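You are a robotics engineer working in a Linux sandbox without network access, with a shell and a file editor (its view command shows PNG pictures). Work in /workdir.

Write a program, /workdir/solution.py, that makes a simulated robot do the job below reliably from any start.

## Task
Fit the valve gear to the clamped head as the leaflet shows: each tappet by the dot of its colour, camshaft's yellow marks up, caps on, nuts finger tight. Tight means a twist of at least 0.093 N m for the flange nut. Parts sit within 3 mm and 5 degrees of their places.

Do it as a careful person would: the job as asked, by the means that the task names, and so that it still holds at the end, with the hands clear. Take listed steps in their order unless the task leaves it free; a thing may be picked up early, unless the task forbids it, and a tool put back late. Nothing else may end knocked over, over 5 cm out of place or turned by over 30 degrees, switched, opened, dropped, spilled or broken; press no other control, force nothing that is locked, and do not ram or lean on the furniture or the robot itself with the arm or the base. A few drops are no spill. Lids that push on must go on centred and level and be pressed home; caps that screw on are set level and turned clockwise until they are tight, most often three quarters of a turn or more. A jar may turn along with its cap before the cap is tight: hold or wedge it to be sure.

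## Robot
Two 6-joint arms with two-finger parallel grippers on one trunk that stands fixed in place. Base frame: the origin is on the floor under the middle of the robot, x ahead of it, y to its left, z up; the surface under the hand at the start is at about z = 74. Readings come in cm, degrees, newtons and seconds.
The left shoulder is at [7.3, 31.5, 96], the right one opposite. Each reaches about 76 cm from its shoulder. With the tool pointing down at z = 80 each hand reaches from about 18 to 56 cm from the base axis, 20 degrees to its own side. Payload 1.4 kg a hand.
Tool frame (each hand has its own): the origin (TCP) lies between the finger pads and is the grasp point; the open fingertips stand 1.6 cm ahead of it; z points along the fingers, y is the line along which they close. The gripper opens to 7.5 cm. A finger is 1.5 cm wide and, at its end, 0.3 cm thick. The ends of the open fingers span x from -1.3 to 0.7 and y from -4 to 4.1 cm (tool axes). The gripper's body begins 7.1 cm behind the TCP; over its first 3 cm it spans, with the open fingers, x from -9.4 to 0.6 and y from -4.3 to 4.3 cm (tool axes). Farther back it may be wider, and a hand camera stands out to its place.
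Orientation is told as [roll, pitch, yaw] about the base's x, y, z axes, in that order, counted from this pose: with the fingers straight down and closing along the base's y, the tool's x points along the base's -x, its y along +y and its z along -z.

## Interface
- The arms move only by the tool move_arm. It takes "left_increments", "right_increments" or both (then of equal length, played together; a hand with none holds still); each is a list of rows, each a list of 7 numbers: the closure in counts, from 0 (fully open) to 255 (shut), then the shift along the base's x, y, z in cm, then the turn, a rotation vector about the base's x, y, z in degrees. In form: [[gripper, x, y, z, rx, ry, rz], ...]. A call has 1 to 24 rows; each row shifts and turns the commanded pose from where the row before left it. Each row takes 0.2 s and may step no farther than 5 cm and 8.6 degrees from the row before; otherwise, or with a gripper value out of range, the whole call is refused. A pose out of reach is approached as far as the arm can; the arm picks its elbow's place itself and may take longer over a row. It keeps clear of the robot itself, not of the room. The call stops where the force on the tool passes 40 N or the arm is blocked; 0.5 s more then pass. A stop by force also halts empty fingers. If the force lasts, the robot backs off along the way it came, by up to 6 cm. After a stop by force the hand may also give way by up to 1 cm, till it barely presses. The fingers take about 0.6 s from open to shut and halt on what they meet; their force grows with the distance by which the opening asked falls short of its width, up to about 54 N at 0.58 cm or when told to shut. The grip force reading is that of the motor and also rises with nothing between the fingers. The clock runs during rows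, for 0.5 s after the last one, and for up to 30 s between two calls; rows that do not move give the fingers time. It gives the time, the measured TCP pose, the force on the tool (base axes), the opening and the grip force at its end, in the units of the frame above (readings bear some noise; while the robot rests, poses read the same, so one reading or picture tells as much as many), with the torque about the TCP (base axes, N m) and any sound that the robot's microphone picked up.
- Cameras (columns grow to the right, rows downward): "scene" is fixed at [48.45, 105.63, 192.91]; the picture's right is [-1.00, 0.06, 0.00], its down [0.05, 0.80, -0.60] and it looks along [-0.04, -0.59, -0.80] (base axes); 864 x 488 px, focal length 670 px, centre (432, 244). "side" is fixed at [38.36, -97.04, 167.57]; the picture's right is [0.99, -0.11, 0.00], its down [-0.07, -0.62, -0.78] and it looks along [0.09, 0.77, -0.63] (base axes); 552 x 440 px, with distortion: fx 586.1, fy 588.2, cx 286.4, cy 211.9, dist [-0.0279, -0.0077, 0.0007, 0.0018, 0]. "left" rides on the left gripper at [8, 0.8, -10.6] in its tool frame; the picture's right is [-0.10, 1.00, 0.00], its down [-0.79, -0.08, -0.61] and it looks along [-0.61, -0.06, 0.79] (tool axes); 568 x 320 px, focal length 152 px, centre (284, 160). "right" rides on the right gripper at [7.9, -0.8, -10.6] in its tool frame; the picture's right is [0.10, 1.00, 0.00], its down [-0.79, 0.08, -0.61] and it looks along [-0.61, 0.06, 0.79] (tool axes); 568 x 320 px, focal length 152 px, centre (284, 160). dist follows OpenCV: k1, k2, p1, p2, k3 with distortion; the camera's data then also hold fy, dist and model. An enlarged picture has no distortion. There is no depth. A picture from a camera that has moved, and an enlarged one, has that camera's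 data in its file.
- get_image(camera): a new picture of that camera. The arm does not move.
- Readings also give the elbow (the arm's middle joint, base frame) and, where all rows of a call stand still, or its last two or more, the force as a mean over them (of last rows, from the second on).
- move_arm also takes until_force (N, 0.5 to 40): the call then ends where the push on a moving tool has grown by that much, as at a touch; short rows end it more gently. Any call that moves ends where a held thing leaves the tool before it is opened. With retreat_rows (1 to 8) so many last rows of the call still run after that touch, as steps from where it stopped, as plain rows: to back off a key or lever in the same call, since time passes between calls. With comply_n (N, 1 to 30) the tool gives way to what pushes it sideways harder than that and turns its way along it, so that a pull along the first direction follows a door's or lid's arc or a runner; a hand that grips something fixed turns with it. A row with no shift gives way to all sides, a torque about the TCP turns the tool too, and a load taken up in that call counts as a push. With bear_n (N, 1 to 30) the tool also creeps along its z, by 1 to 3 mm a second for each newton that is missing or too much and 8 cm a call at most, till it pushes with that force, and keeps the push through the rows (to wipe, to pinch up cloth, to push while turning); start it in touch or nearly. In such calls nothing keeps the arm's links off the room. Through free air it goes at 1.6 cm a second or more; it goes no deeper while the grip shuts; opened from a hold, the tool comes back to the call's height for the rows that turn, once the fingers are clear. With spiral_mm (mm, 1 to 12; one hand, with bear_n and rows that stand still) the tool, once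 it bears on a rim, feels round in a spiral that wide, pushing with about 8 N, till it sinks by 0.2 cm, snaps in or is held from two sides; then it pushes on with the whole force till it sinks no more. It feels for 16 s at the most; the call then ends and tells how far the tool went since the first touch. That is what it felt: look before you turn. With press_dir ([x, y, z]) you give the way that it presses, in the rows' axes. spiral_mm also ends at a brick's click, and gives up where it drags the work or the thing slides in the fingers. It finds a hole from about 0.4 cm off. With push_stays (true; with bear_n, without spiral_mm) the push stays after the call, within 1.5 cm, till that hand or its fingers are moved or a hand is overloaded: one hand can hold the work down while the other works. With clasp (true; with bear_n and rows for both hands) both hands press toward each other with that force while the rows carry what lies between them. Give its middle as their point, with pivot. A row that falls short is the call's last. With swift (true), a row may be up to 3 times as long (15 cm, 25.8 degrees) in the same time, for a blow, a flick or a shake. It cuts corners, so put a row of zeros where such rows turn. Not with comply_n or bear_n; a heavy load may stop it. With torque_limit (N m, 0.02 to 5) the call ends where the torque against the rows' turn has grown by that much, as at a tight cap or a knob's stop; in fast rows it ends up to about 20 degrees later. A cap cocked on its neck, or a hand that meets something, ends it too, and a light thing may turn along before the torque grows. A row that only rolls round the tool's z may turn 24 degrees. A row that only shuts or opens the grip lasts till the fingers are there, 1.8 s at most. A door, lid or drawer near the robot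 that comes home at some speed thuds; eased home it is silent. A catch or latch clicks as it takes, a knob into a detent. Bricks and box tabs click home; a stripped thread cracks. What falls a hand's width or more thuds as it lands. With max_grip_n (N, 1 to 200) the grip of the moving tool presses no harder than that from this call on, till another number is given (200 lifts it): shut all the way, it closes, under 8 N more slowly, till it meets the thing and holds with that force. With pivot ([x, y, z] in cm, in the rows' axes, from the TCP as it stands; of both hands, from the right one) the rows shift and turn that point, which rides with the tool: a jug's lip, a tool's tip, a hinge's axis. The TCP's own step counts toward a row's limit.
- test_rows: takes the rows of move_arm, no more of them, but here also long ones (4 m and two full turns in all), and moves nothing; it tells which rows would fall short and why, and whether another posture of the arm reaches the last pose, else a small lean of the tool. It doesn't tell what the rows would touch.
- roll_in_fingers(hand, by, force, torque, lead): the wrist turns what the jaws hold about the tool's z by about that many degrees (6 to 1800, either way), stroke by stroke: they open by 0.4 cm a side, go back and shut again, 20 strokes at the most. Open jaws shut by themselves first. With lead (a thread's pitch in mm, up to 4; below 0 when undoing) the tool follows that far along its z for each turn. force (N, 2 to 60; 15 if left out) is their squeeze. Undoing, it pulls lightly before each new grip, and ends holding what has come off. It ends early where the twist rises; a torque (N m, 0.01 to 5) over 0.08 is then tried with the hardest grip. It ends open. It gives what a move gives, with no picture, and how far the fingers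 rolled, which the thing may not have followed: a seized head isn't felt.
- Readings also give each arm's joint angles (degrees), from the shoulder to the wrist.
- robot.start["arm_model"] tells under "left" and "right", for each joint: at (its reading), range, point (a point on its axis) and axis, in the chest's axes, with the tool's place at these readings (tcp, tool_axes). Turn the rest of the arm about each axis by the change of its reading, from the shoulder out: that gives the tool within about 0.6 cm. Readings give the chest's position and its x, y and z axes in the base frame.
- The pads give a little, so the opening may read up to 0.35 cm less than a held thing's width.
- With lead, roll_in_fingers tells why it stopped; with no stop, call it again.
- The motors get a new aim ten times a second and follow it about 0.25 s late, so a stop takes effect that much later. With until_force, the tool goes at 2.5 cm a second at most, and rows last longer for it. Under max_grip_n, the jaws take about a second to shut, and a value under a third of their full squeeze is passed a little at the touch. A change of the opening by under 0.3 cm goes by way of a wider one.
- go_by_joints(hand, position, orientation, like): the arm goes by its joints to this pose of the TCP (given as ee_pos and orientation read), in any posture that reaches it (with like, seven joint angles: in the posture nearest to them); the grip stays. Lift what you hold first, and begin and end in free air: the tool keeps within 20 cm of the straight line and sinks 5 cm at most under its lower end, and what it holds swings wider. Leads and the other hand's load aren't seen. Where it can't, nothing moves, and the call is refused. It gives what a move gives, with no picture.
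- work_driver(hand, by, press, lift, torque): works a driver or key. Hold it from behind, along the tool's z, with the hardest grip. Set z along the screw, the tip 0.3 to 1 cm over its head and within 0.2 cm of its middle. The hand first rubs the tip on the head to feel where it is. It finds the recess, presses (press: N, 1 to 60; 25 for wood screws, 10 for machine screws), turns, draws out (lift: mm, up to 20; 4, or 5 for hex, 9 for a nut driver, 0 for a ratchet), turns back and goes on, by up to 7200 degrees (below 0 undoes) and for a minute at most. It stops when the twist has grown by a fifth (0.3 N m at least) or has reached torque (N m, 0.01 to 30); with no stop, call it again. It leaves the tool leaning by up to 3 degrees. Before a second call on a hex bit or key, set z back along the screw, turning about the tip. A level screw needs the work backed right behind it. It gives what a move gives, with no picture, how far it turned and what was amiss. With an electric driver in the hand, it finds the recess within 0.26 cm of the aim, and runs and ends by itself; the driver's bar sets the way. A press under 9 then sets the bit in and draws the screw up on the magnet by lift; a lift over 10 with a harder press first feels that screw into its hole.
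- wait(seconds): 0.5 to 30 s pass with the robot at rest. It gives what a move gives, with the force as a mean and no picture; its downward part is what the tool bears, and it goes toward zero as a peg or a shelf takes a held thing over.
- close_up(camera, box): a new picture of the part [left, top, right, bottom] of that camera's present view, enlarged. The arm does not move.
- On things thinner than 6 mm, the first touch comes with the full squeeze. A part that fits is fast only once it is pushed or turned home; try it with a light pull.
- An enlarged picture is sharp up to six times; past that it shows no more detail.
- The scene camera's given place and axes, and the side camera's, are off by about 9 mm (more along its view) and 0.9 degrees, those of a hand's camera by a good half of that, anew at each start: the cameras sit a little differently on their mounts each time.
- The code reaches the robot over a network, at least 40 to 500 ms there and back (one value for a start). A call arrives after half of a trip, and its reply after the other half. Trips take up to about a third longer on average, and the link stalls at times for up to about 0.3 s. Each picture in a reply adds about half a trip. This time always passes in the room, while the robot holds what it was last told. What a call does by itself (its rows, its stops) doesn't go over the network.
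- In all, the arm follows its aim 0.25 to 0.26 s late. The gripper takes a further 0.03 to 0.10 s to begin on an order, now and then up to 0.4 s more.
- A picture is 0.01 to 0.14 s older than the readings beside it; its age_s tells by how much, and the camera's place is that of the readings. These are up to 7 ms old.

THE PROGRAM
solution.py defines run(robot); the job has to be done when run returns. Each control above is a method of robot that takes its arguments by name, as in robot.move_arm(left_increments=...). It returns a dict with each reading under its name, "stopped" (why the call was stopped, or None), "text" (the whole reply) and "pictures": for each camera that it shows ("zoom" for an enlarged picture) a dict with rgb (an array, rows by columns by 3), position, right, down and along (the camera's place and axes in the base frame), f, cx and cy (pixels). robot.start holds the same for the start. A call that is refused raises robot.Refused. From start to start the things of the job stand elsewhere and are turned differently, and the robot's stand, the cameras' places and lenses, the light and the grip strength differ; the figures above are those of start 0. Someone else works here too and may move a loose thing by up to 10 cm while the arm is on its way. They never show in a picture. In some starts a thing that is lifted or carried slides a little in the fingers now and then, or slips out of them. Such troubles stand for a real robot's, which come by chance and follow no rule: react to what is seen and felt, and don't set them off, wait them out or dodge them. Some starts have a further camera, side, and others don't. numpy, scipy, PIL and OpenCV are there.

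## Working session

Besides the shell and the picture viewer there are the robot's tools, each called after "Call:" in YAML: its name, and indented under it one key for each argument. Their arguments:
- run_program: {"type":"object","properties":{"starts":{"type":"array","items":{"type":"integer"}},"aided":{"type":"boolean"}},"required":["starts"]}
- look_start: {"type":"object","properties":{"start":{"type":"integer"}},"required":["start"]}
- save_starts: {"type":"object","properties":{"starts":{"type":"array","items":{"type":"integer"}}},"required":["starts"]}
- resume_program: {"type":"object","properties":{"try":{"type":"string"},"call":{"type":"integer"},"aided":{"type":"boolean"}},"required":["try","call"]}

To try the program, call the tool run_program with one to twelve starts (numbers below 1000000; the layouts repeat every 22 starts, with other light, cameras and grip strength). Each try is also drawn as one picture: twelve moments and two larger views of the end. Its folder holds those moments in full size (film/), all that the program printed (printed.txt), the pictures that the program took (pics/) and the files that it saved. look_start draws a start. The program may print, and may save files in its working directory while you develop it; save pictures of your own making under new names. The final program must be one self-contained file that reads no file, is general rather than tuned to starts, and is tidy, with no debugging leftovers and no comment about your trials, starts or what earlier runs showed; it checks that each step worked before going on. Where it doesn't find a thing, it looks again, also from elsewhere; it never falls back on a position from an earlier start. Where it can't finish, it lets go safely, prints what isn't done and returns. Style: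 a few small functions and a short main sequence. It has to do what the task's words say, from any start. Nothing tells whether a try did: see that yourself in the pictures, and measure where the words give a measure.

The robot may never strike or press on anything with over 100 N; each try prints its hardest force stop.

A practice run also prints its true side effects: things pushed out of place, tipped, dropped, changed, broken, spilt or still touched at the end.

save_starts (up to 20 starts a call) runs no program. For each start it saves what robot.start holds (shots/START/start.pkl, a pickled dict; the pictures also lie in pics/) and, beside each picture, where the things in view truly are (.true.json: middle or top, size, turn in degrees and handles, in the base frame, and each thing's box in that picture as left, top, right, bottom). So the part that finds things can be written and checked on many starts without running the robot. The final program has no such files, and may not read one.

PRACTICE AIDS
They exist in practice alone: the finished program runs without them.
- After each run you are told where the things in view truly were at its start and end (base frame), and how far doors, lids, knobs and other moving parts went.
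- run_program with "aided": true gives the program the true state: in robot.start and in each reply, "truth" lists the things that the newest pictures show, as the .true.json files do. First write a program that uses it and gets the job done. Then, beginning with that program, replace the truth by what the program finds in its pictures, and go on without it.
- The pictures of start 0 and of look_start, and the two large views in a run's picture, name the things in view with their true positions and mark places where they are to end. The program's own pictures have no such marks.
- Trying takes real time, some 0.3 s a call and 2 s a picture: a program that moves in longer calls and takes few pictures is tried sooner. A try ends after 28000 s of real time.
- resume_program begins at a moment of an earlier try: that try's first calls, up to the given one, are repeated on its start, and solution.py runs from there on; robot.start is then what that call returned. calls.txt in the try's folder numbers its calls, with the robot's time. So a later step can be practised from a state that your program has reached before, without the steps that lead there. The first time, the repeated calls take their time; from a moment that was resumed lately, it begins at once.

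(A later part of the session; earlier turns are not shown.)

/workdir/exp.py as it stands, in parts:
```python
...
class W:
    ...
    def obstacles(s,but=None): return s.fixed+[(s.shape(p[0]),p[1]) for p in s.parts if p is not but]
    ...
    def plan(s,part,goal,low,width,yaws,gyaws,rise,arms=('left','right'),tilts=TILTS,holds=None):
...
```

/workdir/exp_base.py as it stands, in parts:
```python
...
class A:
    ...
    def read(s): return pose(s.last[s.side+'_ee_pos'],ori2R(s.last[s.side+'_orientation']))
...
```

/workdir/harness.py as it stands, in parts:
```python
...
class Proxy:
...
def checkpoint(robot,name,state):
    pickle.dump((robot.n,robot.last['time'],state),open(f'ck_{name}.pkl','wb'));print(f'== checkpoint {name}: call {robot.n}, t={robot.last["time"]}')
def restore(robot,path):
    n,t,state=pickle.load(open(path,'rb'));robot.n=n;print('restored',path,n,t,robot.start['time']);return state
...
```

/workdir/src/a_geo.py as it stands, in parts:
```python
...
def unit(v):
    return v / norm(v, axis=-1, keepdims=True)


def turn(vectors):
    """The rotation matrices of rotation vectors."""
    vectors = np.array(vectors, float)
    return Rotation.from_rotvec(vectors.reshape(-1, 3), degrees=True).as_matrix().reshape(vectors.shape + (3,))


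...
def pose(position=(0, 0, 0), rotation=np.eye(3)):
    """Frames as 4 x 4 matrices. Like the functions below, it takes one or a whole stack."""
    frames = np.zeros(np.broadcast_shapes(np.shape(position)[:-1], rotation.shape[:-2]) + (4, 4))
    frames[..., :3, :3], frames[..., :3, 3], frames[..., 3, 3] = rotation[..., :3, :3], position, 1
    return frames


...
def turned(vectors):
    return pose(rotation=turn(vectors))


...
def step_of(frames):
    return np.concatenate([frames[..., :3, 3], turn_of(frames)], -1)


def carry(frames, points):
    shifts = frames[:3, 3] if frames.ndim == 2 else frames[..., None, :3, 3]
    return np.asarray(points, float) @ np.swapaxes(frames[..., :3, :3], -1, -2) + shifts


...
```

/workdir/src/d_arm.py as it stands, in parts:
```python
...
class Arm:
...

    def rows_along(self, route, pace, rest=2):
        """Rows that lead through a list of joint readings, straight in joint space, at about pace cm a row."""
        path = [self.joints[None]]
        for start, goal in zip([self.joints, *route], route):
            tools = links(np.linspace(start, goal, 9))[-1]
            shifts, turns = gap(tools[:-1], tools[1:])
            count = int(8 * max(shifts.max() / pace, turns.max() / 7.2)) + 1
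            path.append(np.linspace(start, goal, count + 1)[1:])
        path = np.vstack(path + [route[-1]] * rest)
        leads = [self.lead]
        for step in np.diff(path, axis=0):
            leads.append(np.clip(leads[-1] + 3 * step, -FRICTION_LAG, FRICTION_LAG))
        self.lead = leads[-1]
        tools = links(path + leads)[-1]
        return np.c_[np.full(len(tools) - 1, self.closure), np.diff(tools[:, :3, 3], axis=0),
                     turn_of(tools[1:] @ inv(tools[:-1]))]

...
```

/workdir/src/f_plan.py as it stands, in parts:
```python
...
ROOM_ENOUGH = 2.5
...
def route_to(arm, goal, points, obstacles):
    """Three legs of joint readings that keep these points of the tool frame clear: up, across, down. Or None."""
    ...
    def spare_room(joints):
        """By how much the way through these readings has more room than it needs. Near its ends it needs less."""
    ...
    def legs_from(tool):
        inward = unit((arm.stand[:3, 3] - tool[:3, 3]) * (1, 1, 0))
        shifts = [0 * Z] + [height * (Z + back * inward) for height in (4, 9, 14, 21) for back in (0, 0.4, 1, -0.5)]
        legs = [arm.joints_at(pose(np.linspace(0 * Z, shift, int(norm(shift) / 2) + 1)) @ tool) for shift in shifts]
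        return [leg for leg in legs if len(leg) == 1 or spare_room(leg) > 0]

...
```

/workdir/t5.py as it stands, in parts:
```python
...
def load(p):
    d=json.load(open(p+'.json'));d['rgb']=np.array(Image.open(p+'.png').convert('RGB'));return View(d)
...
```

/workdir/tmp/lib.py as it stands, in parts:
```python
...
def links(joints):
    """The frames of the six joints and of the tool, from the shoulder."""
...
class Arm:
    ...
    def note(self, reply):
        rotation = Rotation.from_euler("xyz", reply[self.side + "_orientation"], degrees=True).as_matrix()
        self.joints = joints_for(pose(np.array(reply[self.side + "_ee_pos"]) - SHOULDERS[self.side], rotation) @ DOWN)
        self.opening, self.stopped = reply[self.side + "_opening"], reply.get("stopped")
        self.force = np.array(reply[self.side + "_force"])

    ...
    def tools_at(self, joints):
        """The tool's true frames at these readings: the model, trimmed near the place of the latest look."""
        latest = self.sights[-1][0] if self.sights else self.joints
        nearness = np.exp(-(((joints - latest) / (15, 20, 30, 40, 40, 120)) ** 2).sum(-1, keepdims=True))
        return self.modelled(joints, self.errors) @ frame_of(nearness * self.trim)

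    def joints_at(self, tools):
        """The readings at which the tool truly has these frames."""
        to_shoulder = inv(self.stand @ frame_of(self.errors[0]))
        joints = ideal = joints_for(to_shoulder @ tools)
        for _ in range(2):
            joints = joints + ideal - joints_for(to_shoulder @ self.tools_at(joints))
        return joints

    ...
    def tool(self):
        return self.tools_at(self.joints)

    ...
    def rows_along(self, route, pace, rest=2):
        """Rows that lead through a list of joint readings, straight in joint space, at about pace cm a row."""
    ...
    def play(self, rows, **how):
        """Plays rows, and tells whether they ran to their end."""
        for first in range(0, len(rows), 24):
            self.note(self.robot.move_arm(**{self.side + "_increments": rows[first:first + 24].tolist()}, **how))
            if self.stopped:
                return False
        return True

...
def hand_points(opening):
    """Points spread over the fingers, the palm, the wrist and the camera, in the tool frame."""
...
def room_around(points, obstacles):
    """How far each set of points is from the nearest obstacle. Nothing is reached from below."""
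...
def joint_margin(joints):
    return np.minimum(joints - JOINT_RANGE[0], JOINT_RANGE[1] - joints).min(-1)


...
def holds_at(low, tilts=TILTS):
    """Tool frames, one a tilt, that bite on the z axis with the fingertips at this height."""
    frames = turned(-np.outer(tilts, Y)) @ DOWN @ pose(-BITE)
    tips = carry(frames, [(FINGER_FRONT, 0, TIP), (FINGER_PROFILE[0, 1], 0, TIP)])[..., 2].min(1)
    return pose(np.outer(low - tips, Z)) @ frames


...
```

```bash
cd /workdir && cat src/e_find.py src/f_plan.py exp.py solution.py harness.py dev.py viz.py
```

```text
# ---------------------------------------------------------------- finding things

def find_head(views):
    """The head's place in the base frame, by the two green strips on its deck, or None."""
    xs, ys = np.arange(20, 80, 0.5), np.arange(-60, 60, 0.5)
    across, along = np.meshgrid(spread(4, 0.5), spread(21, 0.5), indexing="ij")
    strips = ((np.abs(across) < 0.9) & (np.abs(along) > 1.2) & (np.abs(along) < 18)).astype(np.float32)
    found = []
    for view in views:
        green = (greenness(view.plan(xs, ys, BENCH_IN_BASE + DECK)) > 0.18).astype(np.float32)
        at, score = peak(cv2.filter2D(green, -1, (strips - strips.mean()) / strips.sum()))
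        if score > 0.15:
            found.append((xs[0] + 0.5 * at[0] - DOTS[0, 0], ys[0] + 0.5 * at[1], BENCH_IN_BASE))
    return np.median(found, axis=0) if found else None


def find_leaflet(views):
    """The frame of the leaflet, which stands behind the head."""
    guess = pose(18 * X)
    steps = combinations(spread(10, 1), spread(16, 1), [0], [0], [0], spread(24, 3))
    sights = [(view, LEAFLET) for view in views]
    frame = guess @ frame_of(search_shape(sights, guess, steps, 1.0, guess))
    return fit_shape(sights, frame, [2, 2, 0, 0, 0, 4], cell=1.0)


# ---------------------------------------------------------------- room for the hand

ROOM_ENOUGH = 2.5
TILTS = np.arange(-20, 46, 5.0)
BITE = np.array([-0.1, 0, 1.0])


@lru_cache
def hand_points(opening):
    """Points spread over the fingers, the palm, the wrist and the camera, in the tool frame."""
    points = [combinations(np.linspace(-9.4, 0.6, 6), np.linspace(-4.5, 4.5, 5), (-6, -10)),
              combinations((7.3, 8.9, 10.5), (-2.3, 0, 2.3), (-10.7, -13.9)), combinations((2.5, 5), (-1, 1), [-12]),
              lathed((4.5, -14), (4.5, -19), (4.5, -24), centre=(-CRANK, 0), sides=8)]
    for z in (1.6, 1.1, 0.6, 0, -0.6, -1.2, -1.8, -2.4, -3.1, -3.8, -4.6):
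        back, thickness = (np.interp(-z, -FINGER_PROFILE[:, 0], FINGER_PROFILE[:, i]) for i in (1, 2))
        ys = np.array([-thickness, 0, 0, thickness]) + np.array([-1, -1, 1, 1]) * opening / 2
        points.append(combinations(np.linspace(back, FINGER_FRONT, min(int(-back / 0.7) + 3, 8)), ys, [z]))
    return np.vstack(points)


def room_around(points, obstacles):
    """How far each set of points is from the nearest obstacle. Nothing is reached from below."""
    flat = points.reshape(-1, 3)
    room = np.minimum(4 * flat[:, 2], ROOM_ENOUGH)
    for shape, frame in obstacles:
        boxes = [carry(frame, corners) for corners, _ in shape.pieces]
        about = np.flatnonzero(within_reach_of(np.vstack(boxes), flat))
        for corners, (_, planes) in zip(boxes, shape.pieces):
            near, planes = about[within_reach_of(corners, flat[about])], planes @ inv(frame)
            planes = planes[planes[:, 2] > -0.1]
            beside = np.maximum(corners.min(0) - flat[near], flat[near] - corners.max(0))[:, :2].max(1)
            room[near] = np.minimum(room[near], np.maximum((flat[near] @ planes[:, :3].T + planes[:, 3]).max(1), beside))
    return room.reshape(points.shape[:-1]).min(-1)


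def within_reach_of(corners, points):
    low, high = corners.min(0) - ROOM_ENOUGH, corners.max(0) + ROOM_ENOUGH
    x, y, z = points.T
    return (x > low[0]) & (x < high[0]) & (y > low[1]) & (y < high[1]) & (z < high[2])


def joint_margin(joints):
    return np.minimum(joints - JOINT_RANGE[0], JOINT_RANGE[1] - joints).min(-1)


def strain(arm, tools, opening, rise, obstacles, watched):
    """How awkward each tool frame is for the arm to come down to from rise above it; infinite where it can't.

    It counts against a frame if the head hides the watched point from the hand's camera.
    """
    flat = tools.reshape(-1, 4, 4)
    margin = joint_margin(arm.joints_at(np.stack([flat, pose(rise * Z) @ flat]))).min(0)
    costs, able = np.full(len(flat), np.inf), margin > 0
    if able.any():
        room = room_around(carry(flat[able], hand_points(opening)), obstacles)
        lean = angle_between(flat[able, :3, 2], -Z)
        blind = HEAD.hides(np.eye(4), carry(flat[able], arm.mount[None, :3, 3])[:, 0], np.tile(watched, (able.sum(), 1)), 0)
        costs[able] = np.where(room > 0.1, np.exp(-margin[able] / 8) + 0.25 / np.maximum(room, 0.1)
                               + (lean / 45) ** 2 + 3 * blind, np.inf)
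    return costs.reshape(tools.shape[:-2])


def holds_at(low, tilts=TILTS):
    """Tool frames, one a tilt, that bite on the z axis with the fingertips at this height."""
    frames = turned(-np.outer(tilts, Y)) @ DOWN @ pose(-BITE)
    tips = carry(frames, [(FINGER_FRONT, 0, TIP), (FINGER_PROFILE[0, 1], 0, TIP)])[..., 2].min(1)
    return pose(np.outer(low - tips, Z)) @ frames


def route_to(arm, goal, points, obstacles):
    """Three legs of joint readings that keep these points of the tool frame clear: up, across, down. Or None."""
    ends = np.array([arm.tool, goal])
    end_rooms = room_around(carry(ends, points), obstacles)

    def spare_room(joints):
        """By how much the way through these readings has more room than it needs. Near its ends it needs less."""
        if joint_margin(joints[1:]).min(initial=1) < -2:
            return -np.inf
        tools = arm.tools_at(joints)
        away = norm(tools[:, None, :3, 3] - ends[:, :3, 3], axis=-1)
        need = np.minimum((end_rooms - 0.4 * np.abs(end_rooms) - 0.02 + 0.12 * np.maximum(away - 8, 0)).min(1), ROOM_ENOUGH - 0.3)
        return (room_around(carry(tools, points), obstacles) - need).min()

    def legs_from(tool):
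        inward = unit((arm.stand[:3, 3] - tool[:3, 3]) * (1, 1, 0))
        shifts = [0 * Z] + [height * (Z + back * inward) for height in (4, 9, 14, 21) for back in (0, 0.4, 1, -0.5)]
        legs = [arm.joints_at(pose(np.linspace(0 * Z, shift, int(norm(shift) / 2) + 1)) @ tool) for shift in shifts]
        return [leg for leg in legs if len(leg) == 1 or spare_room(leg) > 0]

    for up, down in sorted(product(legs_from(ends[0]), legs_from(goal)), key=lambda legs: sum(map(len, legs)))[:60]:
        count = int(np.abs(up[-1] - down[-1]).max() / 2.5) + 2
        if spare_room(np.linspace(up[-1], down[-1], count)) > 0:
            return up[1:], down[-1:], down[-2::-1] if len(down) > 1 else down[:0]
    return None


from tmp.lib import *
from harness import *
import json
I=np.eye(4)
def slim(v):
    import copy
    u=copy.copy(v);u.rgb=v.rgb.astype(np.uint8);u.shades=None;u.screens=None;return u
class W:
    def __init__(s,robot,st):
        s.robot=robot
        V=[View(p) for p in robot.start['pictures'].values()]
        s.H=find_head(V);print('head',s.H)
        s.arms={k:Arm(robot,k,s.H) for k in('left','right')}
        s.fixed=[(HEAD,I),(REST,pose(-17*X)),(TRUNK,pose(-s.H))];s.parts=[];s.k=0
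        for k,a in s.arms.items():
            a.move(pose(a.tool[:3,3]*[1,1,0]+27*Z,a.tool),pace=4);s.park(a,True)
        for k,a in s.arms.items():
            print('fingers',k,a.find_fingers());a.set_opening(7.5)
        views=[]
        for k,a in s.arms.items():
            sg=1 if k=='left' else -1
            d=6
            for x,y,z,psi,th in ((-6,8,24,0,20),(-8,14,22,-30,25),(-6,14,20,20,20),(-12,0,22,-10,15),(-4,20,19,-60,25)):
                T=pose([x,y*sg,z],turn(Z*psi*sg)@turn(-Y*th))@DOWN
                if joint_margin(a.joints_at(T))<0: print('skip');continue
                a.move(T,pace=4);b=a.tool;v=a.sight_deck([(HEAD,I)],d)
                print(k,v is not None,step_of(inv(b)@a.tool))
                if v is not None:d=max(d/2.5,.6)
                if len(views)<1+(sg<0):views.append(a.look([[18,-30,0],[18,30,0],[35,0,30]],[(HEAD,I)]))
            s.park(a,True)
        F,m=find_leaflet(views);print('leaflet',step_of(F),m);s.fixed.append((LEAFLET,F))
        T={}
        for f in glob.glob(f'/workdir/shots/{st}/pics/*.true.json'):
            for t in json.load(open(f))['things']: T[(t['name'],tuple(t['centre']))]=t
        cs=[e for e in T.values() if e['name']=='camshaft'][0]['centre'];s.Ht=H=np.array([cs[0]+17,cs[1]+.7,74])
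        for t in T.values():
            p=(t['centre']-H)*[1,1,0];n=t['name']
            s.parts.append([n,pose([-17,0,3.95]) if n=='camshaft' else pose(p,turn(Z*(t['yaw']+90*('cap' in n))))])
    def shape(s,n): return CAMSHAFT if n=='camshaft' else CAP if 'cap' in n else NUT if 'nut' in n else TAPPET
    def obstacles(s,but=None): return s.fixed+[(s.shape(p[0]),p[1]) for p in s.parts if p is not but]
    def screens(s,but=None): return [(HEAD,I)]+[(s.shape(p[0]),p[1]) for p in s.parts if p is not but]
    def park(s,a,direct=False):
        T=pose(np.array([24,52 if a.side=='left' else -52,100])-s.H)@DOWN
        a.move(T,pace=4) if direct else s.travel(a,T)
    def travel(s,a,T,part=None,held=None):
        P=hand_points(round(a.opening,1))
        if held is not None: P=np.vstack([P,carry(held,s.shape(part[0]).points[::7])])
        t=time.process_time();legs=route_to(a,T,P,s.obstacles(part if held is not None else None))
        print('  route',[len(l) for l in legs],round(time.process_time()-t,2))
        ok=a.play(a.rows_along(list(np.vstack(legs)),4,3))
        if not ok: print('  STOP',a.stopped)
    def save(s,tag,v,**kw):
        s.k+=1;keep(f'{s.k:03d}_{tag}',dict(view=slim(v),**kw))
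    def around(s,n,F,m=1.):
        sh=s.shape(n);P=sh.points;return carry(F,combinations(*np.c_[P.min(0)-m,P.max(0)+m]))
    def measure(s,a,part,slack,reach=0,tag='m'):
        n,F=part;v=a.look(s.around(n,F,.8+reach),s.screens(part))
        steps=combinations(spread(reach,.12),spread(reach,.12),[0],[0],[0],[0]) if reach else None
        G,m=fit_shape([(v,s.shape(n))],F,slack,steps=steps);print('  measure',n,step_of(inv(F)@G),round(m,2));part[1]=G
        s.save(tag,v,name=n,frame=G,tool=a.tool,opening=a.opening);return m
    def in_hand(s,a,part,held,slack,tag='h'):
        n=part[0];F=a.tool@held;v=a.look(s.around(n,F,.8),s.screens(part));F=a.tool@held
        G,m=fit_shape([(v,s.shape(n))],F,slack,pivot=a.tool@pose(BITE),cell=.1)
        h=inv(a.tool)@G;print('  in hand',step_of(pose(-BITE)@h@inv(held)@pose(BITE)),round(m,2),'open',a.opening)
        s.save(tag,v,name=n,frame=G,tool=a.tool,opening=a.opening);return h
    def plan(s,part,goal,low,width,yaws,gyaws,rise,arms=('left','right'),tilts=TILTS,holds=None):
        best=(np.inf,);holds=holds_at(low,tilts) if holds is None else holds
        for k in arms:
            a=s.arms[k]
            A=(part[1]@turned(np.outer(yaws,Z)))[:,None]@holds;B=(goal@turned(np.outer(gyaws,Z)))[:,None]@holds
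            ca=strain(a,A,width+1.6,3.5,s.obstacles(),part[1][:3,3]+.5*Z);cb=strain(a,B,width+.6,rise,s.obstacles(part),goal[:3,3]+(low+.8)*Z)
            j=(ca.min(0)+cb.min(0)).argmin();c=ca[:,j].min()+cb[:,j].min()
            if c<best[0]: best=(c,a,A[ca[:,j].argmin(),j],B[cb[:,j].argmin(),j],yaws[ca[:,j].argmin()],gyaws[cb[:,j].argmin()],j)
        print(' plan',part[0],best[0],*((best[1].side,)+best[4:] if len(best)>1 else ()));return best
    def pick(s,a,part,A,width,**how):
        rel=inv(part[1])@A
        a.set_opening(width+1.6);s.travel(a,pose(3.5*Z)@A);b=a.tool;print('  deck',a.sight_deck(s.screens()) is not None,step_of(inv(b)@a.tool))
        r='tappet' not in part[0]
        s.measure(a,part,[.5,.5,.1,0,0,5*r],.7,'hover')
        A=part[1]@rel;a.move(pose(1.8*Z)@A);s.measure(a,part,[.1,.1,.05,0,0,2*r],0,'near')
        A=part[1]@rel;n=s.robot.n;a.glide(A,.12);print('  at grasp',s.robot.n-n,step_of(inv(A)@a.tool))
        held=inv(a.tool)@part[1];a.set_opening(0,**how);print('  closed',a.opening,a.force,step_of(inv(A)@a.tool))
        held[1,3]-=(carry(held,carry(inv(part[1]),carry(A,BITE))))[1]
        return s.in_hand(a,part,held,[.1,.03,.1,1,2,1],'grasp')
import sys; sys.path.insert(0,'/workdir')
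from exp import *
def run(robot):
    robot=Proxy(robot);w=W(robot,1)
    checkpoint(robot,'setup',w)
    Y48=np.arange(0,360,7.5);SEAT=DECK-1.7
    taps=[p for p in w.parts if 'tappet' in p[0]]
    for colour,ys in (('black',(-11.9,-6.7,6.7,11.9)),('silver',(-16,-2.6,2.6,16))):
      for y in ys:
        part=next(p for p in taps if colour in p[0] and p[1][2,3]<1);goal=pose([0,y,DECK-1.1])
        pl=w.plan(part,goal,1.35,3.1,Y48,Y48,2.5,('left',))
        if len(pl)==1: continue
        c,a,A,B,*_=pl
        held=w.pick(a,part,A,3.1)
        a.move(pose(3*Z)@a.tool,pace=2)
        def upright(B,held,z):
            F=B@held;ax=F[:3,2];R=turn(np.degrees(np.cross(ax,Z)))@F[:3,:3];return pose([0,y,z],R)@inv(held)
        w.travel(a,upright(B,held,DECK+(3.4 if abs(y) in(2.6,16) else 1.8)),part,held)
        for i,z in enumerate((1,.25)):
            b=a.tool;print('  deck',a.sight_deck(w.screens(part)+[(TAPPET,a.tool@held)]) is not None,step_of(inv(b)@a.tool))
            if i==0: held=w.in_hand(a,part,held,[.1,.03,.1,1,2,1],'over')
            n=robot.n;a.glide(upright(B,held,DECK+z),(.3,.07)[i]);print('  settled',robot.n-n,step_of(a.tool@held)[:5]-[0,y,0,0,0])
        for z in (-.15,-.6,-1.1):
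            a.move(upright(B,held,DECK+z),pace=.3,until_force=12);print('  down',z,step_of(a.tool@held)[:5]-[0,y,0,0,0],a.force,a.stopped)
        a.set_opening(3.7);a.move(pose(3*Z)@a.tool,pace=2)
        part[1]=pose([0,y,SEAT]);n,F=part;v=a.look(w.around(n,F),w.screens(part))
        G,m=fit_shape([(v,TAPPET)],F,[.03,.03,.5,1,1,0],steps=combinations([0],[0],spread(1,.05),[0],[0],[0]),cell=.05);print('  seated',step_of(G),m);w.save('seated',v,name=n,frame=G,tool=a.tool,opening=a.opening)
    w.park(a)
    checkpoint(robot,'tappets',w)
"""Development only: counts calls, saves checkpoints and views."""
import pickle,glob,os,time,numpy as np
np.set_printoptions(precision=2,suppress=True,linewidth=220)
class Proxy:
    def __init__(s,robot): s._r=robot;s.n=0;s.start=robot.start;s.Refused=robot.Refused;s.last=robot.start
    def __getattr__(s,k):
        if k.startswith('_'): raise AttributeError(k)
        f=getattr(s._r,k)
        def g(**kw):
            s.n+=1;r=f(**kw)
            if 'time' in r: s.last=r
            return r
        return g
    def __getstate__(s): return {'n':s.n}
def checkpoint(robot,name,state):
    pickle.dump((robot.n,robot.last['time'],state),open(f'ck_{name}.pkl','wb'));print(f'== checkpoint {name}: call {robot.n}, t={robot.last["time"]}')
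def restore(robot,path):
    n,t,state=pickle.load(open(path,'rb'));robot.n=n;print('restored',path,n,t,robot.start['time']);return state
def keep(name,obj):
    os.makedirs('keep',exist_ok=True);pickle.dump(obj,open(f'keep/{name}.pkl','wb'))
import glob
def load(*parts):
    src=''.join(open(f).read() for f in sorted(glob.glob('/workdir/src/*.py')) if not parts or f.split('/')[-1][0] in parts)
    open('/workdir/tmp/lib.py','w').write(src)
    return src
from tmp.lib import *
from mont import mont
def draw(view,items,col=(255,0,0),gamma=.7,r=12):
    im=(255*(view.rgb/255)**gamma).astype(np.uint8).copy()
    for it in items:
        P=edges_seen(view,it[0],it[1])[0]
        for u in view.project(P): cv2.circle(im,tuple(((u-.5)*16).astype(int).tolist()),r,it[2] if len(it)>2 else col,-1,16,4)
    return im
```

View /workdir/start0/pics/000_scene.png

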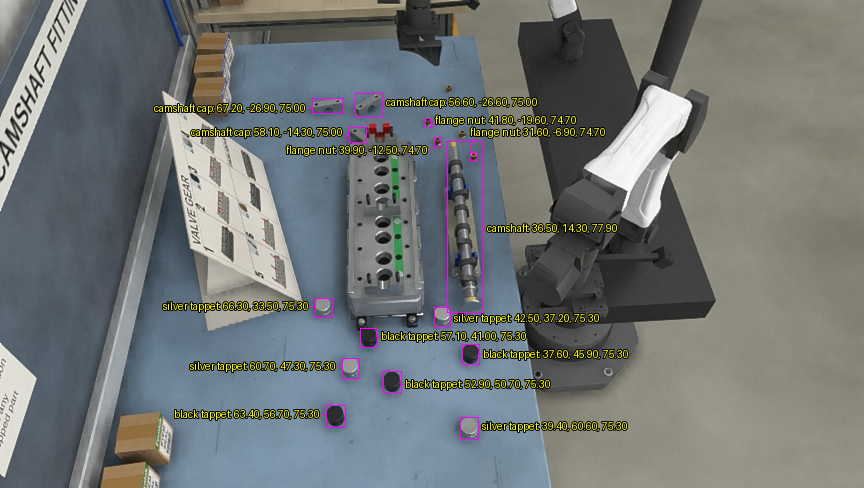

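```bash
cd /workdir && ls runs/016_start1 runs/016_start1/keep && cat runs/016_start1/printed.txt | tail -40; cat mont.py truth.py dims.py; cat shots/1/pics/*scene.true.json | head -c 1500
```

```text
runs/016_start1:
calls.txt
ck_setup.pkl
film
film.png
keep
pics
printed.txt
solution.py

runs/016_start1/keep:
001_hover.pkl
002_near.pkl
003_grasp.pkl
004_over.pkl
005_seated.pkl
006_hover.pkl
007_near.pkl
008_grasp.pkl
leaflet [17.86 12.4   0.    0.   -0.    1.99] 0.8389514409959545
== checkpoint setup: call 42, t=59.5
 plan black tappet 2.266585321281576 left 247.5 315.0 10
  route [0, 1, 0] 0.13
  deck False [ 0.  0.  0.  0. -0.  0.]
  measure black tappet [-0.25 -0.39 -0.05 -0.    0.   -0.  ] 0.84
  measure black tappet [ 0.03  0.03  0.01 -0.    0.    0.  ] 0.86
  at grasp 3 [-0.05 -0.04 -0.06  0.24  0.27  0.03]
  closed 2.95 [-1.6  0.   0. ] [-0.06  0.02 -0.05  0.33  0.28  0.21]
  in hand [-0.06 -0.01 -0.05  0.02 -0.72 -0.02] 0.85 open 2.95
  route [5, 1, 2] 0.36
  deck True [ 0.29 -0.11  0.11  0.2   0.28  0.07]
  in hand [ 0.02 -0.   -0.03 -0.01  0.   -0.04] 0.86 open 2.95
  settled 1 [-0.06  0.1   9.07  0.45 -0.11]
  deck True [ 0.02  0.1   0.04 -0.03 -0.   -0.17]
  settled 9 [ 0.02 -0.05  8.28 -0.06 -0.36]
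  down -0.15 [ 0.05  0.    7.84 -0.25  0.05] [ 0.7 -0.9 -0.4] None
  down -0.6 [-0.01 -0.16  7.75 -0.15  0.09] [-0.9  1.7 -0.5] None
  down -1.1 [ 0.18 -0.09  7.17 -0.46  0.03] [ 0.3 -0.9 -0.1] None
  seated [  0.03 -11.87   6.44  -0.26   0.72  -0.  ] 0.7593527145463301
 plan black tappet 1.9953771991998748 left 195.0 202.5 1
  route [2, 1, 7] 0.51
  deck False [-0. -0. -0.  0. -0. -0.]
  measure black tappet [ 0.09  0.23  0.08  0.   -0.    0.  ] 0.69
  measure black tappet [-0.19 -0.05  0.01  0.   -0.    0.  ] 0.73
  at grasp 4 [ 0.    0.08  0.11 -0.14 -0.11  0.03]
  closed 2.95 [-0.6  0.   0.3] [ 0.    0.03  0.1  -0.19 -0.12  0.22]
  in hand [ 0.02 -0.    0.03  0.17  0.56  0.05] 0.73 open 2.95
Traceback (most recent call last):
  File "solution.py", line 18, in run
    w.travel(a,upright(B,held,DECK+(3.4 if abs(y) in(2.6,16) else 1.8)),part,held)
    ~~~~~~~~^^^^^^^^^^^^^^^^^^^^^^^^^^^^^^^^^^^^^^^^^^^^^^^^^^^^^^^^^^^^^^^^^^^^^^
  File "/workdir/exp.py", line 49, in travel
    print('  route',[len(l) for l in legs],round(time.process_time()-t,2))
                                     ^^^^
TypeError: 'NoneType' object is not iterable
import sys
from PIL import Image, ImageDraw
def mont(files,out,cols=3,scale=1.0,labels=None):
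    ims=[Image.open(f).convert('RGB') if isinstance(f,str) else Image.fromarray(f) for f in files]
    ims=[i.resize((int(i.width*scale),int(i.height*scale)),Image.LANCZOS) for i in ims]
    w=max(i.width for i in ims);h=max(i.height for i in ims)
    rows=(len(ims)+cols-1)//cols
    M=Image.new('RGB',(w*cols,h*rows))
    for k,i in enumerate(ims):
        M.paste(i,((k%cols)*w,(k//cols)*h))
        ImageDraw.Draw(M).text(((k%cols)*w+3,(k//cols)*h+3),str(labels[k]) if labels else (files[k][-30:] if isinstance(files[k],str) else str(k)),fill=(255,255,0))
    M.save(out)
if __name__=='__main__':
    mont(sys.argv[4:],sys.argv[1],int(sys.argv[2]),float(sys.argv[3]))
import json,glob
def truth(i):
    T={}
    for f in glob.glob(f'shots/{i}/pics/*.true.json'):
        for t in json.load(open(f))['things']:
            T[(t['name'],tuple(t['centre']))]=t
    return list(T.values())
from viz import *
np.set_printoptions(precision=3,suppress=True,linewidth=200)
def score(S,obs,blur):
    t=0;o=np.linspace(-3,3,25)*blur
    for v,F in obs:
        P,ac,L,f=edges_near(v,S,F,o)
        if len(P): t+=((f*np.exp(-.5*(o/blur)**2)).max(1)-.3)@L
    return t
def tune(make,p,obs,slack,blurs=(.06,.04,.025),shared=False,fixed=()):
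    p=dict(p)
    for b in blurs:
        S=make(**p)
        if shared:
            F,m=fit_shape([(v,S) for v,_ in obs],obs[0][1],slack,cell=b);obs=[(v,F) for v,_ in obs]
        else: obs=[(v,fit_shape([(v,S)],F,slack,cell=b)[0]) for v,F in obs]
        for k in p:
            if k in fixed: continue
            ds=np.linspace(-2,2,7)*b;sc=np.array([score(make(**{**p,k:p[k]+d}),obs,b) for d in ds])
            i=np.clip(sc.argmax(),1,5);a=np.polyfit(ds[i-1:i+2],sc[i-1:i+2],2)
            p[k]+=float(np.clip(-a[1]/2/a[0],ds[0],ds[-1])) if a[0]<0 else ds[sc.argmax()]
        print({k:round(float(x),3) for k,x in p.items()},round(score(make(**p),obs,b),1))
    return p,obs
{"time_s": 0.0, "things": [{"name": "camshaft", "centre": [26.5, -0.7, 77.9], "size": [45.2, 4.2, 4.2], "yaw": -90.0, "tilt": 0, "foot_top_z": [75.8, 80.0], "box": [323, 146, 465, 272]}, {"name": "silver tappet", "centre": [27.0, 26.5, 75.3], "size": [3.1, 3.1, 2.6], "yaw": -16.0, "tilt": 0, "foot_top_z": [74.0, 76.6], "box": [464, 144, 477, 159]}, {"name": "black tappet", "centre": [37.2, 45.1, 75.3], "size": [3.1, 3.1, 2.6], "yaw": 73.0, "tilt": 0, "foot_top_z": [74.0, 76.6], "box": [536, 125, 549, 140]}, {"name": "black tappet", "centre": [45.6, 25.0, 75.3], "size": [3.1, 3.1, 2.6], "yaw": -95.0, "tilt": 0, "foot_top_z": [74.0, 76.6]}, {"name": "silver tappet", "centre": [32.0, 34.4, 75.3], "size": [3.1, 3.1, 2.6], "yaw": -74.0, "tilt": 0, "foot_top_z": [74.0, 76.6], "box": [497, 137, 510, 152]}, {"name": "silver tappet", "centre": [47.6, 36.1, 75.3], "size": [3.1, 3.1, 2.6], "yaw": -65.0, "tilt": 0, "foot_top_z": [74.0, 76.6], "box": [550, 162, 564, 177]}, {"name": "black tappet", "centre": [37.8, 29.8, 75.3], "size": [3.1, 3.1, 2.6], "yaw": -94.0, "tilt": 0, "foot_top_z": [74.0, 76.6], "box": [505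, 157, 518, 172]}, {"name": "black tappet", "centre": [55.8, 30.7, 75.3], "size": [3.1, 3.1, 2.6], "yaw": 73.0, "tilt": 0, "foot_top_z": [74.0, 76.6], "box": [566, 190, 581, 206]}, {"name": "silver tappet", "centre": [56.8, 20.6, 75.3], "size": [3.1, 3.1, 2.6], "yaw": -159.0, "tilt": 0, "foot_top_z": [74.0, 76.6], "box": [547, 217, 562, 234]}, {"name": "camshaft cap", "centre": 
```

```bash
cd /workdir && cat > t7.py <<'E'
from exp import *
n,t,w=pickle.load(open('runs/016_start1/ck_setup.pkl','rb'))
g=pickle.load(open('runs/016_start1/keep/008_grasp.pkl','rb'))
a=w.arms['left'];T=pose(3*Z)@g['tool'];a.joints=a.joints_at(T)
print(a.joints,step_of(T))
part=[p for p in w.parts if norm(p[1][:2,3]-g['frame'][:2,3])<1][0]
held=inv(g['tool'])@g['frame']
B=pose([0,-6.7,DECK+1.8])@turned(202.5*Z)@holds_at(1.35)[1]
print(a.joints_at(B))
P=np.vstack([hand_points(3.0),carry(held,TAPPET.points[::7])])
ob=w.obstacles(part)
print(room_around(carry(np.array([T,B]),P),ob))
for h in (0,4,9,14,21): print(h,a.joints_at(pose(h*Z)@T),a.joints_at(pose(h*Z)@B),room_around(carry(np.array([pose(h*Z)@T,pose(h*Z)@B]),P),ob))
E
python3 t7.py
```

```text
[  4.63  40.07  98.13  44.3  -14.17 -94.57] [   2.29   25.14    6.1   129.62 -109.21   17.07]
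[-52.74  60.58  43.14  75.66  14.92 105.99]
[1.51 1.86]
0 [  4.63  40.07  98.13  44.3  -14.17 -94.57] [-52.74  60.58  43.14  75.66  14.92 105.99] [1.51 1.86]
4 [  4.63  35.7   95.22  51.6  -14.17 -94.56] [-52.7   63.09  29.13  87.14  14.92 106.03] [2.42 2.5 ]
9 [  4.64  31.64  89.55  61.33 -14.17 -94.55] [-52.65  70.33   3.9  105.11  14.92 106.08] [2.5 2.5]
14 [  4.65  29.38  81.41  71.72 -14.17 -94.55] [-52.6   65.42   4.33 109.58  14.91 106.14] [2.5 2.5]
21 [  4.66  29.98  64.54  88.   -14.17 -94.53] [-52.52  59.22   4.94 115.16  14.91 106.21] [2.5 2.5]
```

```bash
cd /workdir && python3 - <<'E'
s=open('src/f_plan.py').read()
old=s[s.index("    def legs_from(tool):"):s.index("    for up, down in sorted")]
new='''    def legs_from(tool):
        inward = unit((arm.stand[:3, 3] - tool[:3, 3]) * (1, 1, 0))
        legs = [arm.joints_at(tool[None])]
        for height, (back, nod) in product((4, 9, 14, 21), ((0, 0), (0, 2), (0.4, 0), (0.4, 2), (1, 0), (-0.5, 1))):
            rises = np.linspace(0, height, int(height / 2) + 1)[:, None]
            nods = turn(nod * np.maximum(rises - 2, 0) * np.cross(Z, inward))
            legs.append(arm.joints_at(pose(tool[:3, 3] + rises * (Z + back * inward), nods @ tool[:3, :3])))
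        return [leg for leg in legs if len(leg) == 1 or spare_room(leg) > 0]

'''
open('src/f_plan.py','w').write(s.replace(old,new))
E
python3 -c "import dev;dev.load()"; cat >> t7.py <<'E'
t=time.time();print([len(l) for l in route_to(a,B,P,ob)],time.time()-t)
E
python3 t7.py | tail -1
python3 - <<'E'
s=open('/workdir/solution.py').read()
s=s.replace("""robot=Proxy(robot);w=W(robot,1)
    checkpoint(robot,'setup',w)""","""robot=Proxy(robot);w=restore(robot,'/workdir/runs/016_start1/ck_setup.pkl');w.attach(robot)""")
s=s.replace("""        pl=w.plan(part,goal,1.35,3.1,Y48,Y48,2.5,('left',))""","""        pl=w.plan(part,goal,1.35,3.1,Y48,Y48,3.5,('left',))""")
open('/workdir/solution.py','w').write(s)
s=open('/workdir/exp.py').read()
s=s.replace("    def shape(s,n)","""    def attach(s,robot):
        s.robot=robot
        for a in s.arms.values(): a.robot=robot;a.note(robot.wait(seconds=.5))
    def shape(s,n)""")
open('/workdir/exp.py','w').write(s)
E
tail -3 runs/016_start1/calls.txt; sed -n 40,44p runs/016_start1/calls.txt
```

```text
21 [  4.66  29.98  64.54  88.   -14.17 -94.53] [-52.52  59.22   4.94 115.16  14.91 106.21] [2.5 2.5]
85 122.7 s move_arm
86 122.9 s close_up
87 124.6 s move_arm
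40 55.6 s move_arm
41 55.9 s close_up
42 59.5 s move_arm
43 61.0 s move_arm
44 64.0 s move_armTraceback (most recent call last):
  File "/workdir/t7.py", line 14, in <module>
    t=time.time();print([len(l) for l in route_to(a,B,P,ob)],time.time()-t)
                                         ~~~~~~~~^^^^^^^^^^
TypeError: 'NoneType' object is not iterable
```

```bash
cd /workdir && cat >> t7.py <<'E'
E
python3 - <<'E'
s=open('/workdir/t7.py').read()
s=s[:s.index('t=time.time()')]+'''
for up in (4,9,14):
  for dn,nod in ((0,0),(4,4),(9,14),(14,24)):
    inward=unit((a.stand[:3,3]-B[:3,3])*(1,1,0))
    Bq=pose(B[:3,3]+dn*Z,turn(nod*np.cross(Z,inward))@B[:3,:3])
    J=np.linspace(a.joints_at(pose(up*Z)@T),a.joints_at(Bq),12)
    print(up,dn,J[-1],joint_margin(J).min(),room_around(carry(a.tools_at(J),P),ob))
'''
open('/workdir/t7.py','w').write(s)
E
python3 t7.py | tail -12
```

```text
4 0 [-52.74  60.58  43.14  75.66  14.92 105.99] 8.01331758885918 [ 2.42 -0.42 -1.43 -1.61 -1.67 -1.6  -1.34 -0.9  -0.29 -0.3  -0.34  1.86]
4 4 [-52.86  54.63  45.97  74.83  15.47 105.88] 8.115074933708172 [ 2.42 -0.41 -0.92 -0.85 -0.61 -0.22  0.38  1.19  1.5   0.16  0.41  2.5 ]
4 9 [-53.22  42.47  59.11  63.97  16.92 105.75] 8.25153199963647 [ 2.42 -0.37 -0.9  -0.59  0.13  1.09  2.08  2.5   2.5   1.39  2.5   2.5 ]
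4 14 [-53.59  33.16  67.3   55.16  18.44 105.89] 8.105588584881374 [ 2.42 -0.3  -0.74 -0.54  0.44  2.47  2.5   2.5   2.5   2.5   2.5   2.5 ]
9 0 [-52.74  60.58  43.14  75.66  14.92 105.99] 8.01331758885918 [ 2.5   0.61 -0.33  0.02  0.4   1.41  1.21  1.16  1.13 -0.21 -0.35  1.86]
9 4 [-52.86  54.63  45.97  74.83  15.47 105.88] 8.115074933708172 [ 2.5   0.8  -0.28  0.47  0.81  2.44  2.5   2.5   2.5   0.34  0.48  2.5 ]
9 9 [-53.22  42.47  59.11  63.97  16.92 105.75] 8.25153199963647 [ 2.5   0.83 -0.34  0.73  1.27  2.5   2.5   2.5   2.5   2.08  2.5   2.5 ]
9 14 [-53.59  33.16  67.3   55.16  18.44 105.89] 8.105588584881374 [ 2.5   0.82 -0.17  0.49  1.54  2.5   2.5   2.5   2.5   2.5   2.5   2.5 ]
14 0 [-52.74  60.58  43.14  75.66  14.92 105.99] 8.01331758885918 [ 2.5   2.22  1.46  0.85  1.81  2.5   2.5   2.5   1.94 -0.05 -0.34  1.86]
14 4 [-52.86  54.63  45.97  74.83  15.47 105.88] 8.115074933708172 [2.5  2.46 1.75 1.38 1.9  2.5  2.5  2.5  2.5  0.44 0.45 2.5 ]
14 9 [-53.22  42.47  59.11  63.97  16.92 105.75] 8.25153199963647 [2.5  2.5  2.06 1.71 2.21 2.5  2.5  2.5  2.5  2.5  2.5  2.5 ]
14 14 [-53.59  33.16  67.3   55.16  18.44 105.89] 8.105588584881374 [2.5  2.5  2.48 2.19 2.5  2.5  2.5  2.5  2.5  2.5  2.5  2.5 ]
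```

```bash
cd /workdir && python3 - <<'E'
s=open('src/f_plan.py').read()
old=s[s.index("def route_to("):]
new='''def route_to(arm, goal, points, obstacles):
    """Joint readings that lead up, across and down to the goal and keep these points of the tool clear. Or None."""
    ends = np.array([arm.tool, goal])
    end_rooms = room_around(carry(ends, points), obstacles)

    def clear(joints, wanted):
        """Whether the way through these readings has the wanted room. Near its ends it needs less."""
        if joint_margin(joints[1:]).min() < min(joint_margin(joints[0]), 0) - 2:
            return False
        tools = arm.tools_at(joints)
        away = norm(tools[:, None, :3, 3] - ends[:, :3, 3], axis=-1)
        need = (end_rooms - 0.4 * np.abs(end_rooms) - 0.02 + 0.12 * np.maximum(away - 8, 0)).min(1)
        return (room_around(carry(tools, points), obstacles) > np.minimum(need, wanted)).all()

    def legs_from(tool, wanted):
        inward = unit((arm.stand[:3, 3] - tool[:3, 3]) * (1, 1, 0))
        yield arm.joints_at(tool[None])
        for height in (3, 6, 10, 16):
            rises = np.linspace(0, height, height // 2 + 2)[:, None]
            for back, nod in ((0, 0), (0, 2), (0.4, 0), (0.4, 2), (1, 0), (-0.5, 1)):
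                nods = turn(nod * np.maximum(rises - 2, 0) * np.cross(Z, inward))
                leg = arm.joints_at(pose(tool[:3, 3] + rises * (Z + back * inward), nods @ tool[:3, :3]))
                if clear(leg, wanted):
                    yield leg
                    break

    for wanted in (ROOM_ENOUGH - 0.3, 1.0):
        ways = product(legs_from(ends[0], wanted), legs_from(goal, wanted), ARCHES)
        for up, down, arch in sorted(ways, key=lambda way: len(way[0]) + len(way[1]) + norm(way[2]) / 3):
            shares = np.linspace(0, 1, 4 * int((np.abs(up[-1] - down[-1]) + 2 * np.abs(arch)).max() / 8 + 1) + 1)[:, None]
            across = up[-1] + shares * (down[-1] - up[-1]) + np.sin(np.pi * shares) * arch
            if clear(across[::4], wanted) and clear(across, wanted):
                return np.vstack([up[1:], across[4::4], down[-2::-1] if len(down) > 1 else down[:0]])
    return None


'''
s=s.replace(old,new)
s=s.replace("BITE = np.array([-0.1, 0, 1.0])\n","""BITE = np.array([-0.1, 0, 1.0])
ARCHES = [np.zeros(6)] + [size * np.array([0, -1, elbow, wrist, 0, 0])
                          for size in (8, 16, 28) for elbow, wrist in ((0, 0), (0.9, 0.1), (0.4, 0.6))]
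""")
open('src/f_plan.py','w').write(s)
s=open('exp.py').read()
s=s.replace("""print('  route',[len(l) for l in legs],round(time.process_time()-t,2))
        ok=a.play(a.rows_along(list(np.vstack(legs)),4,3))""","""print('  route',len(legs),round(time.process_time()-t,2))
        ok=a.play(a.rows_along(list(legs),4,3))""")
open('exp.py','w').write(s)
s=open('t7.py').read()
s=s[:s.index('for up in')]+"t=time.time();r=route_to(a,B,P,ob);print(time.time()-t,len(r),len(a.rows_along(list(r),4)));print(a.tools_at(r)[:,:3,3])"
open('t7.py','w').write(s)
E
python3 -c "import dev;dev.load()"; python3 t7.py | tail -42 | head -45
```

```text
14 [  4.65  29.38  81.41  71.72 -14.17 -94.55] [-52.6   65.42   4.33 109.58  14.91 106.14] [2.5 2.5]
21 [  4.66  29.98  64.54  88.   -14.17 -94.53] [-52.52  59.22   4.94 115.16  14.91 106.21] [2.5 2.5]
0.6770048141479492 39 67
[[ 2.29 25.14  7.88]
 [ 2.29 25.14  9.65]
 [ 2.29 25.14 11.43]
 [ 2.29 25.14 13.21]
 [ 2.29 25.14 14.99]
 [ 2.29 25.14 16.76]
 [ 2.29 25.14 18.54]
 [ 2.29 25.14 20.32]
 [ 2.29 25.14 22.1 ]
 [ 1.95 23.83 21.83]
 [ 1.58 22.62 21.53]
 [ 1.19 21.51 21.22]
 [ 0.8  20.49 20.9 ]
 [ 0.44 19.56 20.57]
 [ 0.12 18.71 20.24]
 [-0.15 17.92 19.92]
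 [-0.36 17.17 19.61]
 [-0.49 16.45 19.33]
 [-0.54 15.74 19.07]
 [-0.52 15.01 18.84]
 [-0.42 14.25 18.64]
 [-0.25 13.43 18.48]
 [-0.04 12.54 18.35]
 [ 0.22 11.55 18.27]
 [ 0.5  10.46 18.22]
 [ 0.78  9.25 18.21]
 [ 1.05  7.92 18.23]
 [ 1.27  6.47 18.28]
 [ 1.43  4.89 18.35]
 [ 1.5   3.18 18.45]
 [ 1.46  1.36 18.56]
 [ 1.29 -0.56 18.67]
 [ 0.98 -2.56 18.79]
 [ 0.5  -4.64 18.89]
 [-0.15 -6.76 18.99]
 [-0.15 -6.76 17.49]
 [-0.15 -6.76 15.99]
 [-0.15 -6.76 14.49]
 [-0.15 -6.76 12.99]]
```

```bash
cd /workdir && python3 - <<'E'
s=open('src/d_arm.py').read()
old=s[s.index("    def rows_along("):s.index("        leads = [self.lead]")]
new='''    def rows_along(self, route, pace, rest=2):
        """Rows that lead through a list of joint readings at up to pace cm a row, more slowly near both ends."""
        corners = np.vstack([self.joints, route])
        fine = np.vstack([*np.linspace(corners[:-1], corners[1:], 8, endpoint=False, axis=1), corners[-1]])
        tools = links(fine)[-1]
        shifts, turns = gap(tools[:-1], tools[1:])
        from_end = np.minimum(shifts.cumsum(), shifts.sum() - shifts.cumsum())
        clock = np.r_[0, np.maximum(shifts / np.minimum(pace, 1 + 0.5 * from_end), turns / 7.2).cumsum()]
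        ticks = np.linspace(0, clock[-1], int(clock[-1]) + 2)
        path = np.vstack([np.stack([np.interp(ticks, clock, joint) for joint in fine.T], 1)] + [corners[-1]] * rest)
'''
s=s.replace(old,new)
open('src/d_arm.py','w').write(s)
E
python3 -c "import dev;dev.load()"; python3 t7.py | tail -42 | head -3
```

```text
14 [  4.65  29.38  81.41  71.72 -14.17 -94.55] [-52.6   65.42   4.33 109.58  14.91 106.14] [2.5 2.5]
21 [  4.66  29.98  64.54  88.   -14.17 -94.53] [-52.52  59.22   4.94 115.16  14.91 106.21] [2.5 2.5]
1.0466487407684326 39 46
```

Call:
resume_program:
  try: "016_start1"
  call: 42

```text
start 1: the program ran to its end; ended at 544 s after 320 calls; force stops 1, the hardest at 40 N; side effects: none; picture: runs/017_start1/film.png
truly, at the start (base frame, cm): camshaft middle [26.5, -0.7, 77.9], turned -90.0 degrees; silver tappet middle [27.0, 26.5, 75.3], turned -16.0 degrees; black tappet middle [37.2, 45.1, 75.3], turned 73.0 degrees; black tappet middle [45.6, 25.0, 75.3], turned -95.0 degrees; silver tappet middle [32.0, 34.4, 75.3], turned -74.0 degrees; silver tappet middle [47.6, 36.1, 75.3], turned -65.0 degrees; black tappet middle [37.8, 29.8, 75.3], turned -94.0 degrees; black tappet middle [55.8, 30.7, 75.3], turned 73.0 degrees; silver tappet middle [56.8, 20.6, 75.3], turned -159.0 degrees; camshaft cap middle [45.2, -36.0, 75.0], turned -16.0 degrees; camshaft cap middle [61.0, -29.6, 75.0], turned -145.0 degrees; camshaft cap middle [51.4, -44.5, 75.0], turned 6.0 degrees; flange nut middle [25.3, -27.6, 74.7], turned 5.0 degrees; flange nut middle [37.5, -31.3, 74.7], turned 115.0 degrees; flange nut middle [29.0, -33.1, 74.7], turned 139.0 degrees; flange nut middle [37.6, -38.5, 74.7], turned -179.0 degrees
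truly, at the end (base frame, cm): camshaft middle [26.5, -0.7, 77.9], turned -90.0 degrees; silver tappet middle [43.5, -16.0, 81.7], turned 15.0 degrees; black tappet middle [43.5, -11.9, 81.7], turned 67.0 degrees; black tappet middle [43.2, -6.8, 82.7], turned 2.0 degrees; silver tappet middle [36.8, 32.6, 75.3], turned -86.0 degrees; silver tappet middle [43.5, 2.7, 82.3], turned -93.0 degrees; black tappet middle [43.5, 6.7, 81.7], turned 68.0 degrees; black tappet middle [43.5, 11.9, 81.7], turned -157.0 degrees; silver tappet middle [43.5, 16.0, 81.7], turned -15.0 degrees; camshaft cap middle [45.2, -36.0, 75.0], turned -16.0 degrees; camshaft cap middle [61.0, -29.6, 75.0], turned -145.0 degrees; camshaft cap middle [51.4, -44.5, 75.0], turned 6.0 degrees; flange nut middle [25.3, -27.6, 74.7], turned 5.0 degrees; flange nut middle [37.5, -31.3, 74.7], turned 115.0 degrees; flange nut middle [29.0, -33.1, 74.7], turned 139.0 degrees; flange nut middle [37.6, -38.5, 74.7], turned -179.0 degrees
   0.08  0.  ] 0.02 open 0.0
  route 19 0.25
  deck True [ 0.14  0.16  0.01 -0.22  0.21 -0.1 ]
  in hand [-0.22 -0.01 -0.14  0.01  0.6  -0.02] 0.29 open 0.0
  settled 4 [-0.02  0.07  9.02  0.3  -0.14]
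  deck True [-0.1  -0.04  0.03  0.18  0.09  0.2 ]
  settled 17 [-0.11  0.02  8.51  0.33  0.08]
  down -0.15 [-0.   -0.01  7.98 -0.24  0.12] [ 2.1 -1.6  0.2] None
  down -0.6 [ 0.05 -0.03  7.66 -0.08  0.09] [-2.   1.7  0. ] None
  down -1.1 [-0.07 -0.02  7.13 -0.08  0.09] [ 0.2 -0.4  1.1] None
  seated [ 0.  -2.6  6.4  0.   0.   0. ] 0.0
 plan silver tappet 1.6157362679897402 left 165.0 75.0 3
  route 19 0.14
  deck False [ 0.  0.  0.  0. -0.  0.]
  measure silver tappet [-0.19  0.14  0.01  0.    0.    0.  ] 0.59
  measure silver tappet [-0.02  0.03  0.01  0.    0.    0.  ] 0.65
  at grasp 3 [-0.02  0.1  -0.01 -0.29 -0.26 -0.37]
  closed 2.95 [-0.5 -0.1  0.3] [-0.06 -0.08  0.01 -0.2  -0.17 -0.26]
  in hand [ 0.07 -0.   -0.   -0.14 -0.31  0.01] 0.76 open 2.95
  route 6 0.11
  deck True [-0.03  0.02  0.05  0.19 -0.09 -0.1 ]
  in hand [ 0.03  0.   -0.05 -0.1   0.2  -0.01] 0.81 open 2.95
  settled 33 [-0.02  0.02  9.07  0.01  0.09]
  deck True [ 0.19 -0.1  -0.54  0.65  0.72 -0.06]
  settled 2 [0.07 0.15 7.39 0.61 0.83]
  down -0.15 [0.12 0.18 7.4  0.66 0.49] [-2.5  2.   0.2] None
  down -0.6 [0.2  0.27 7.43 0.58 0.19] [ 2.6 -1.5 -0.5] None
  down -1.1 [ 0.06  0.08  7.4   0.44 -0.02] [2.  0.1 1.2] None
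  seated [ 0.02  2.59  6.15  0.51  0.72 -0.  ] 0.28658865376111725
 plan silver tappet 1.7420022509503412 left 255.0 240.0 2
  route 5 0.08
  deck False [-0.  0.  0. -0. -0. -0.]
  measure silver tappet [-0.38 -0.17  0.13 -0.    0.   -0.  ] 0.6
  measure silver tappet [-0.05  0.01  0.02  0.    0.    0.  ] 0.65
  at grasp 3 [-0.08  0.08 -0.01 -0.07  0.11 -0.07]
  closed 2.95 [-3.  -0.4  0.2] [-0.07  0.06 -0.04 -0.24  0.03 -0.27]
  in hand [-0.07 -0.01 -0.04  0.38  0.07  0.06] 0.73 open 2.95
  route 24 0.24
  deck True [ 0.06  0.05  0.08  0.05  0.14 -0.06]
  in hand [-0.   -0.    0.01  0.02  0.28  0.01] 0.83 open 2.95
  settled 4 [ 0.03 -0.04  9.09  0.02  0.15]
  deck True [-0.01  0.04  0.02 -0.05  0.2   0.07]
  settled 3 [-0.01 -0.02  8.32 -0.12 -0.  ]
  down -0.15 [ 0.01  0.08  7.99 -0.02 -0.05] [-1.1 -0.1  1. ] None
  down -0.6 [-0.08 -0.04  7.69 -0.07 -0.14] [-0.2  0.6  1.2] None
  down -1.1 [-0.06  0.09  6.85  0.08  0.22] [-1.5  0.3  0.4] None
  seated [-0.01 16.02  6.32 -0.9  -0.28  0.  ] 0.5963076050341537
  route 11 0.1
== checkpoint tappets: call 362, t=543.4
```

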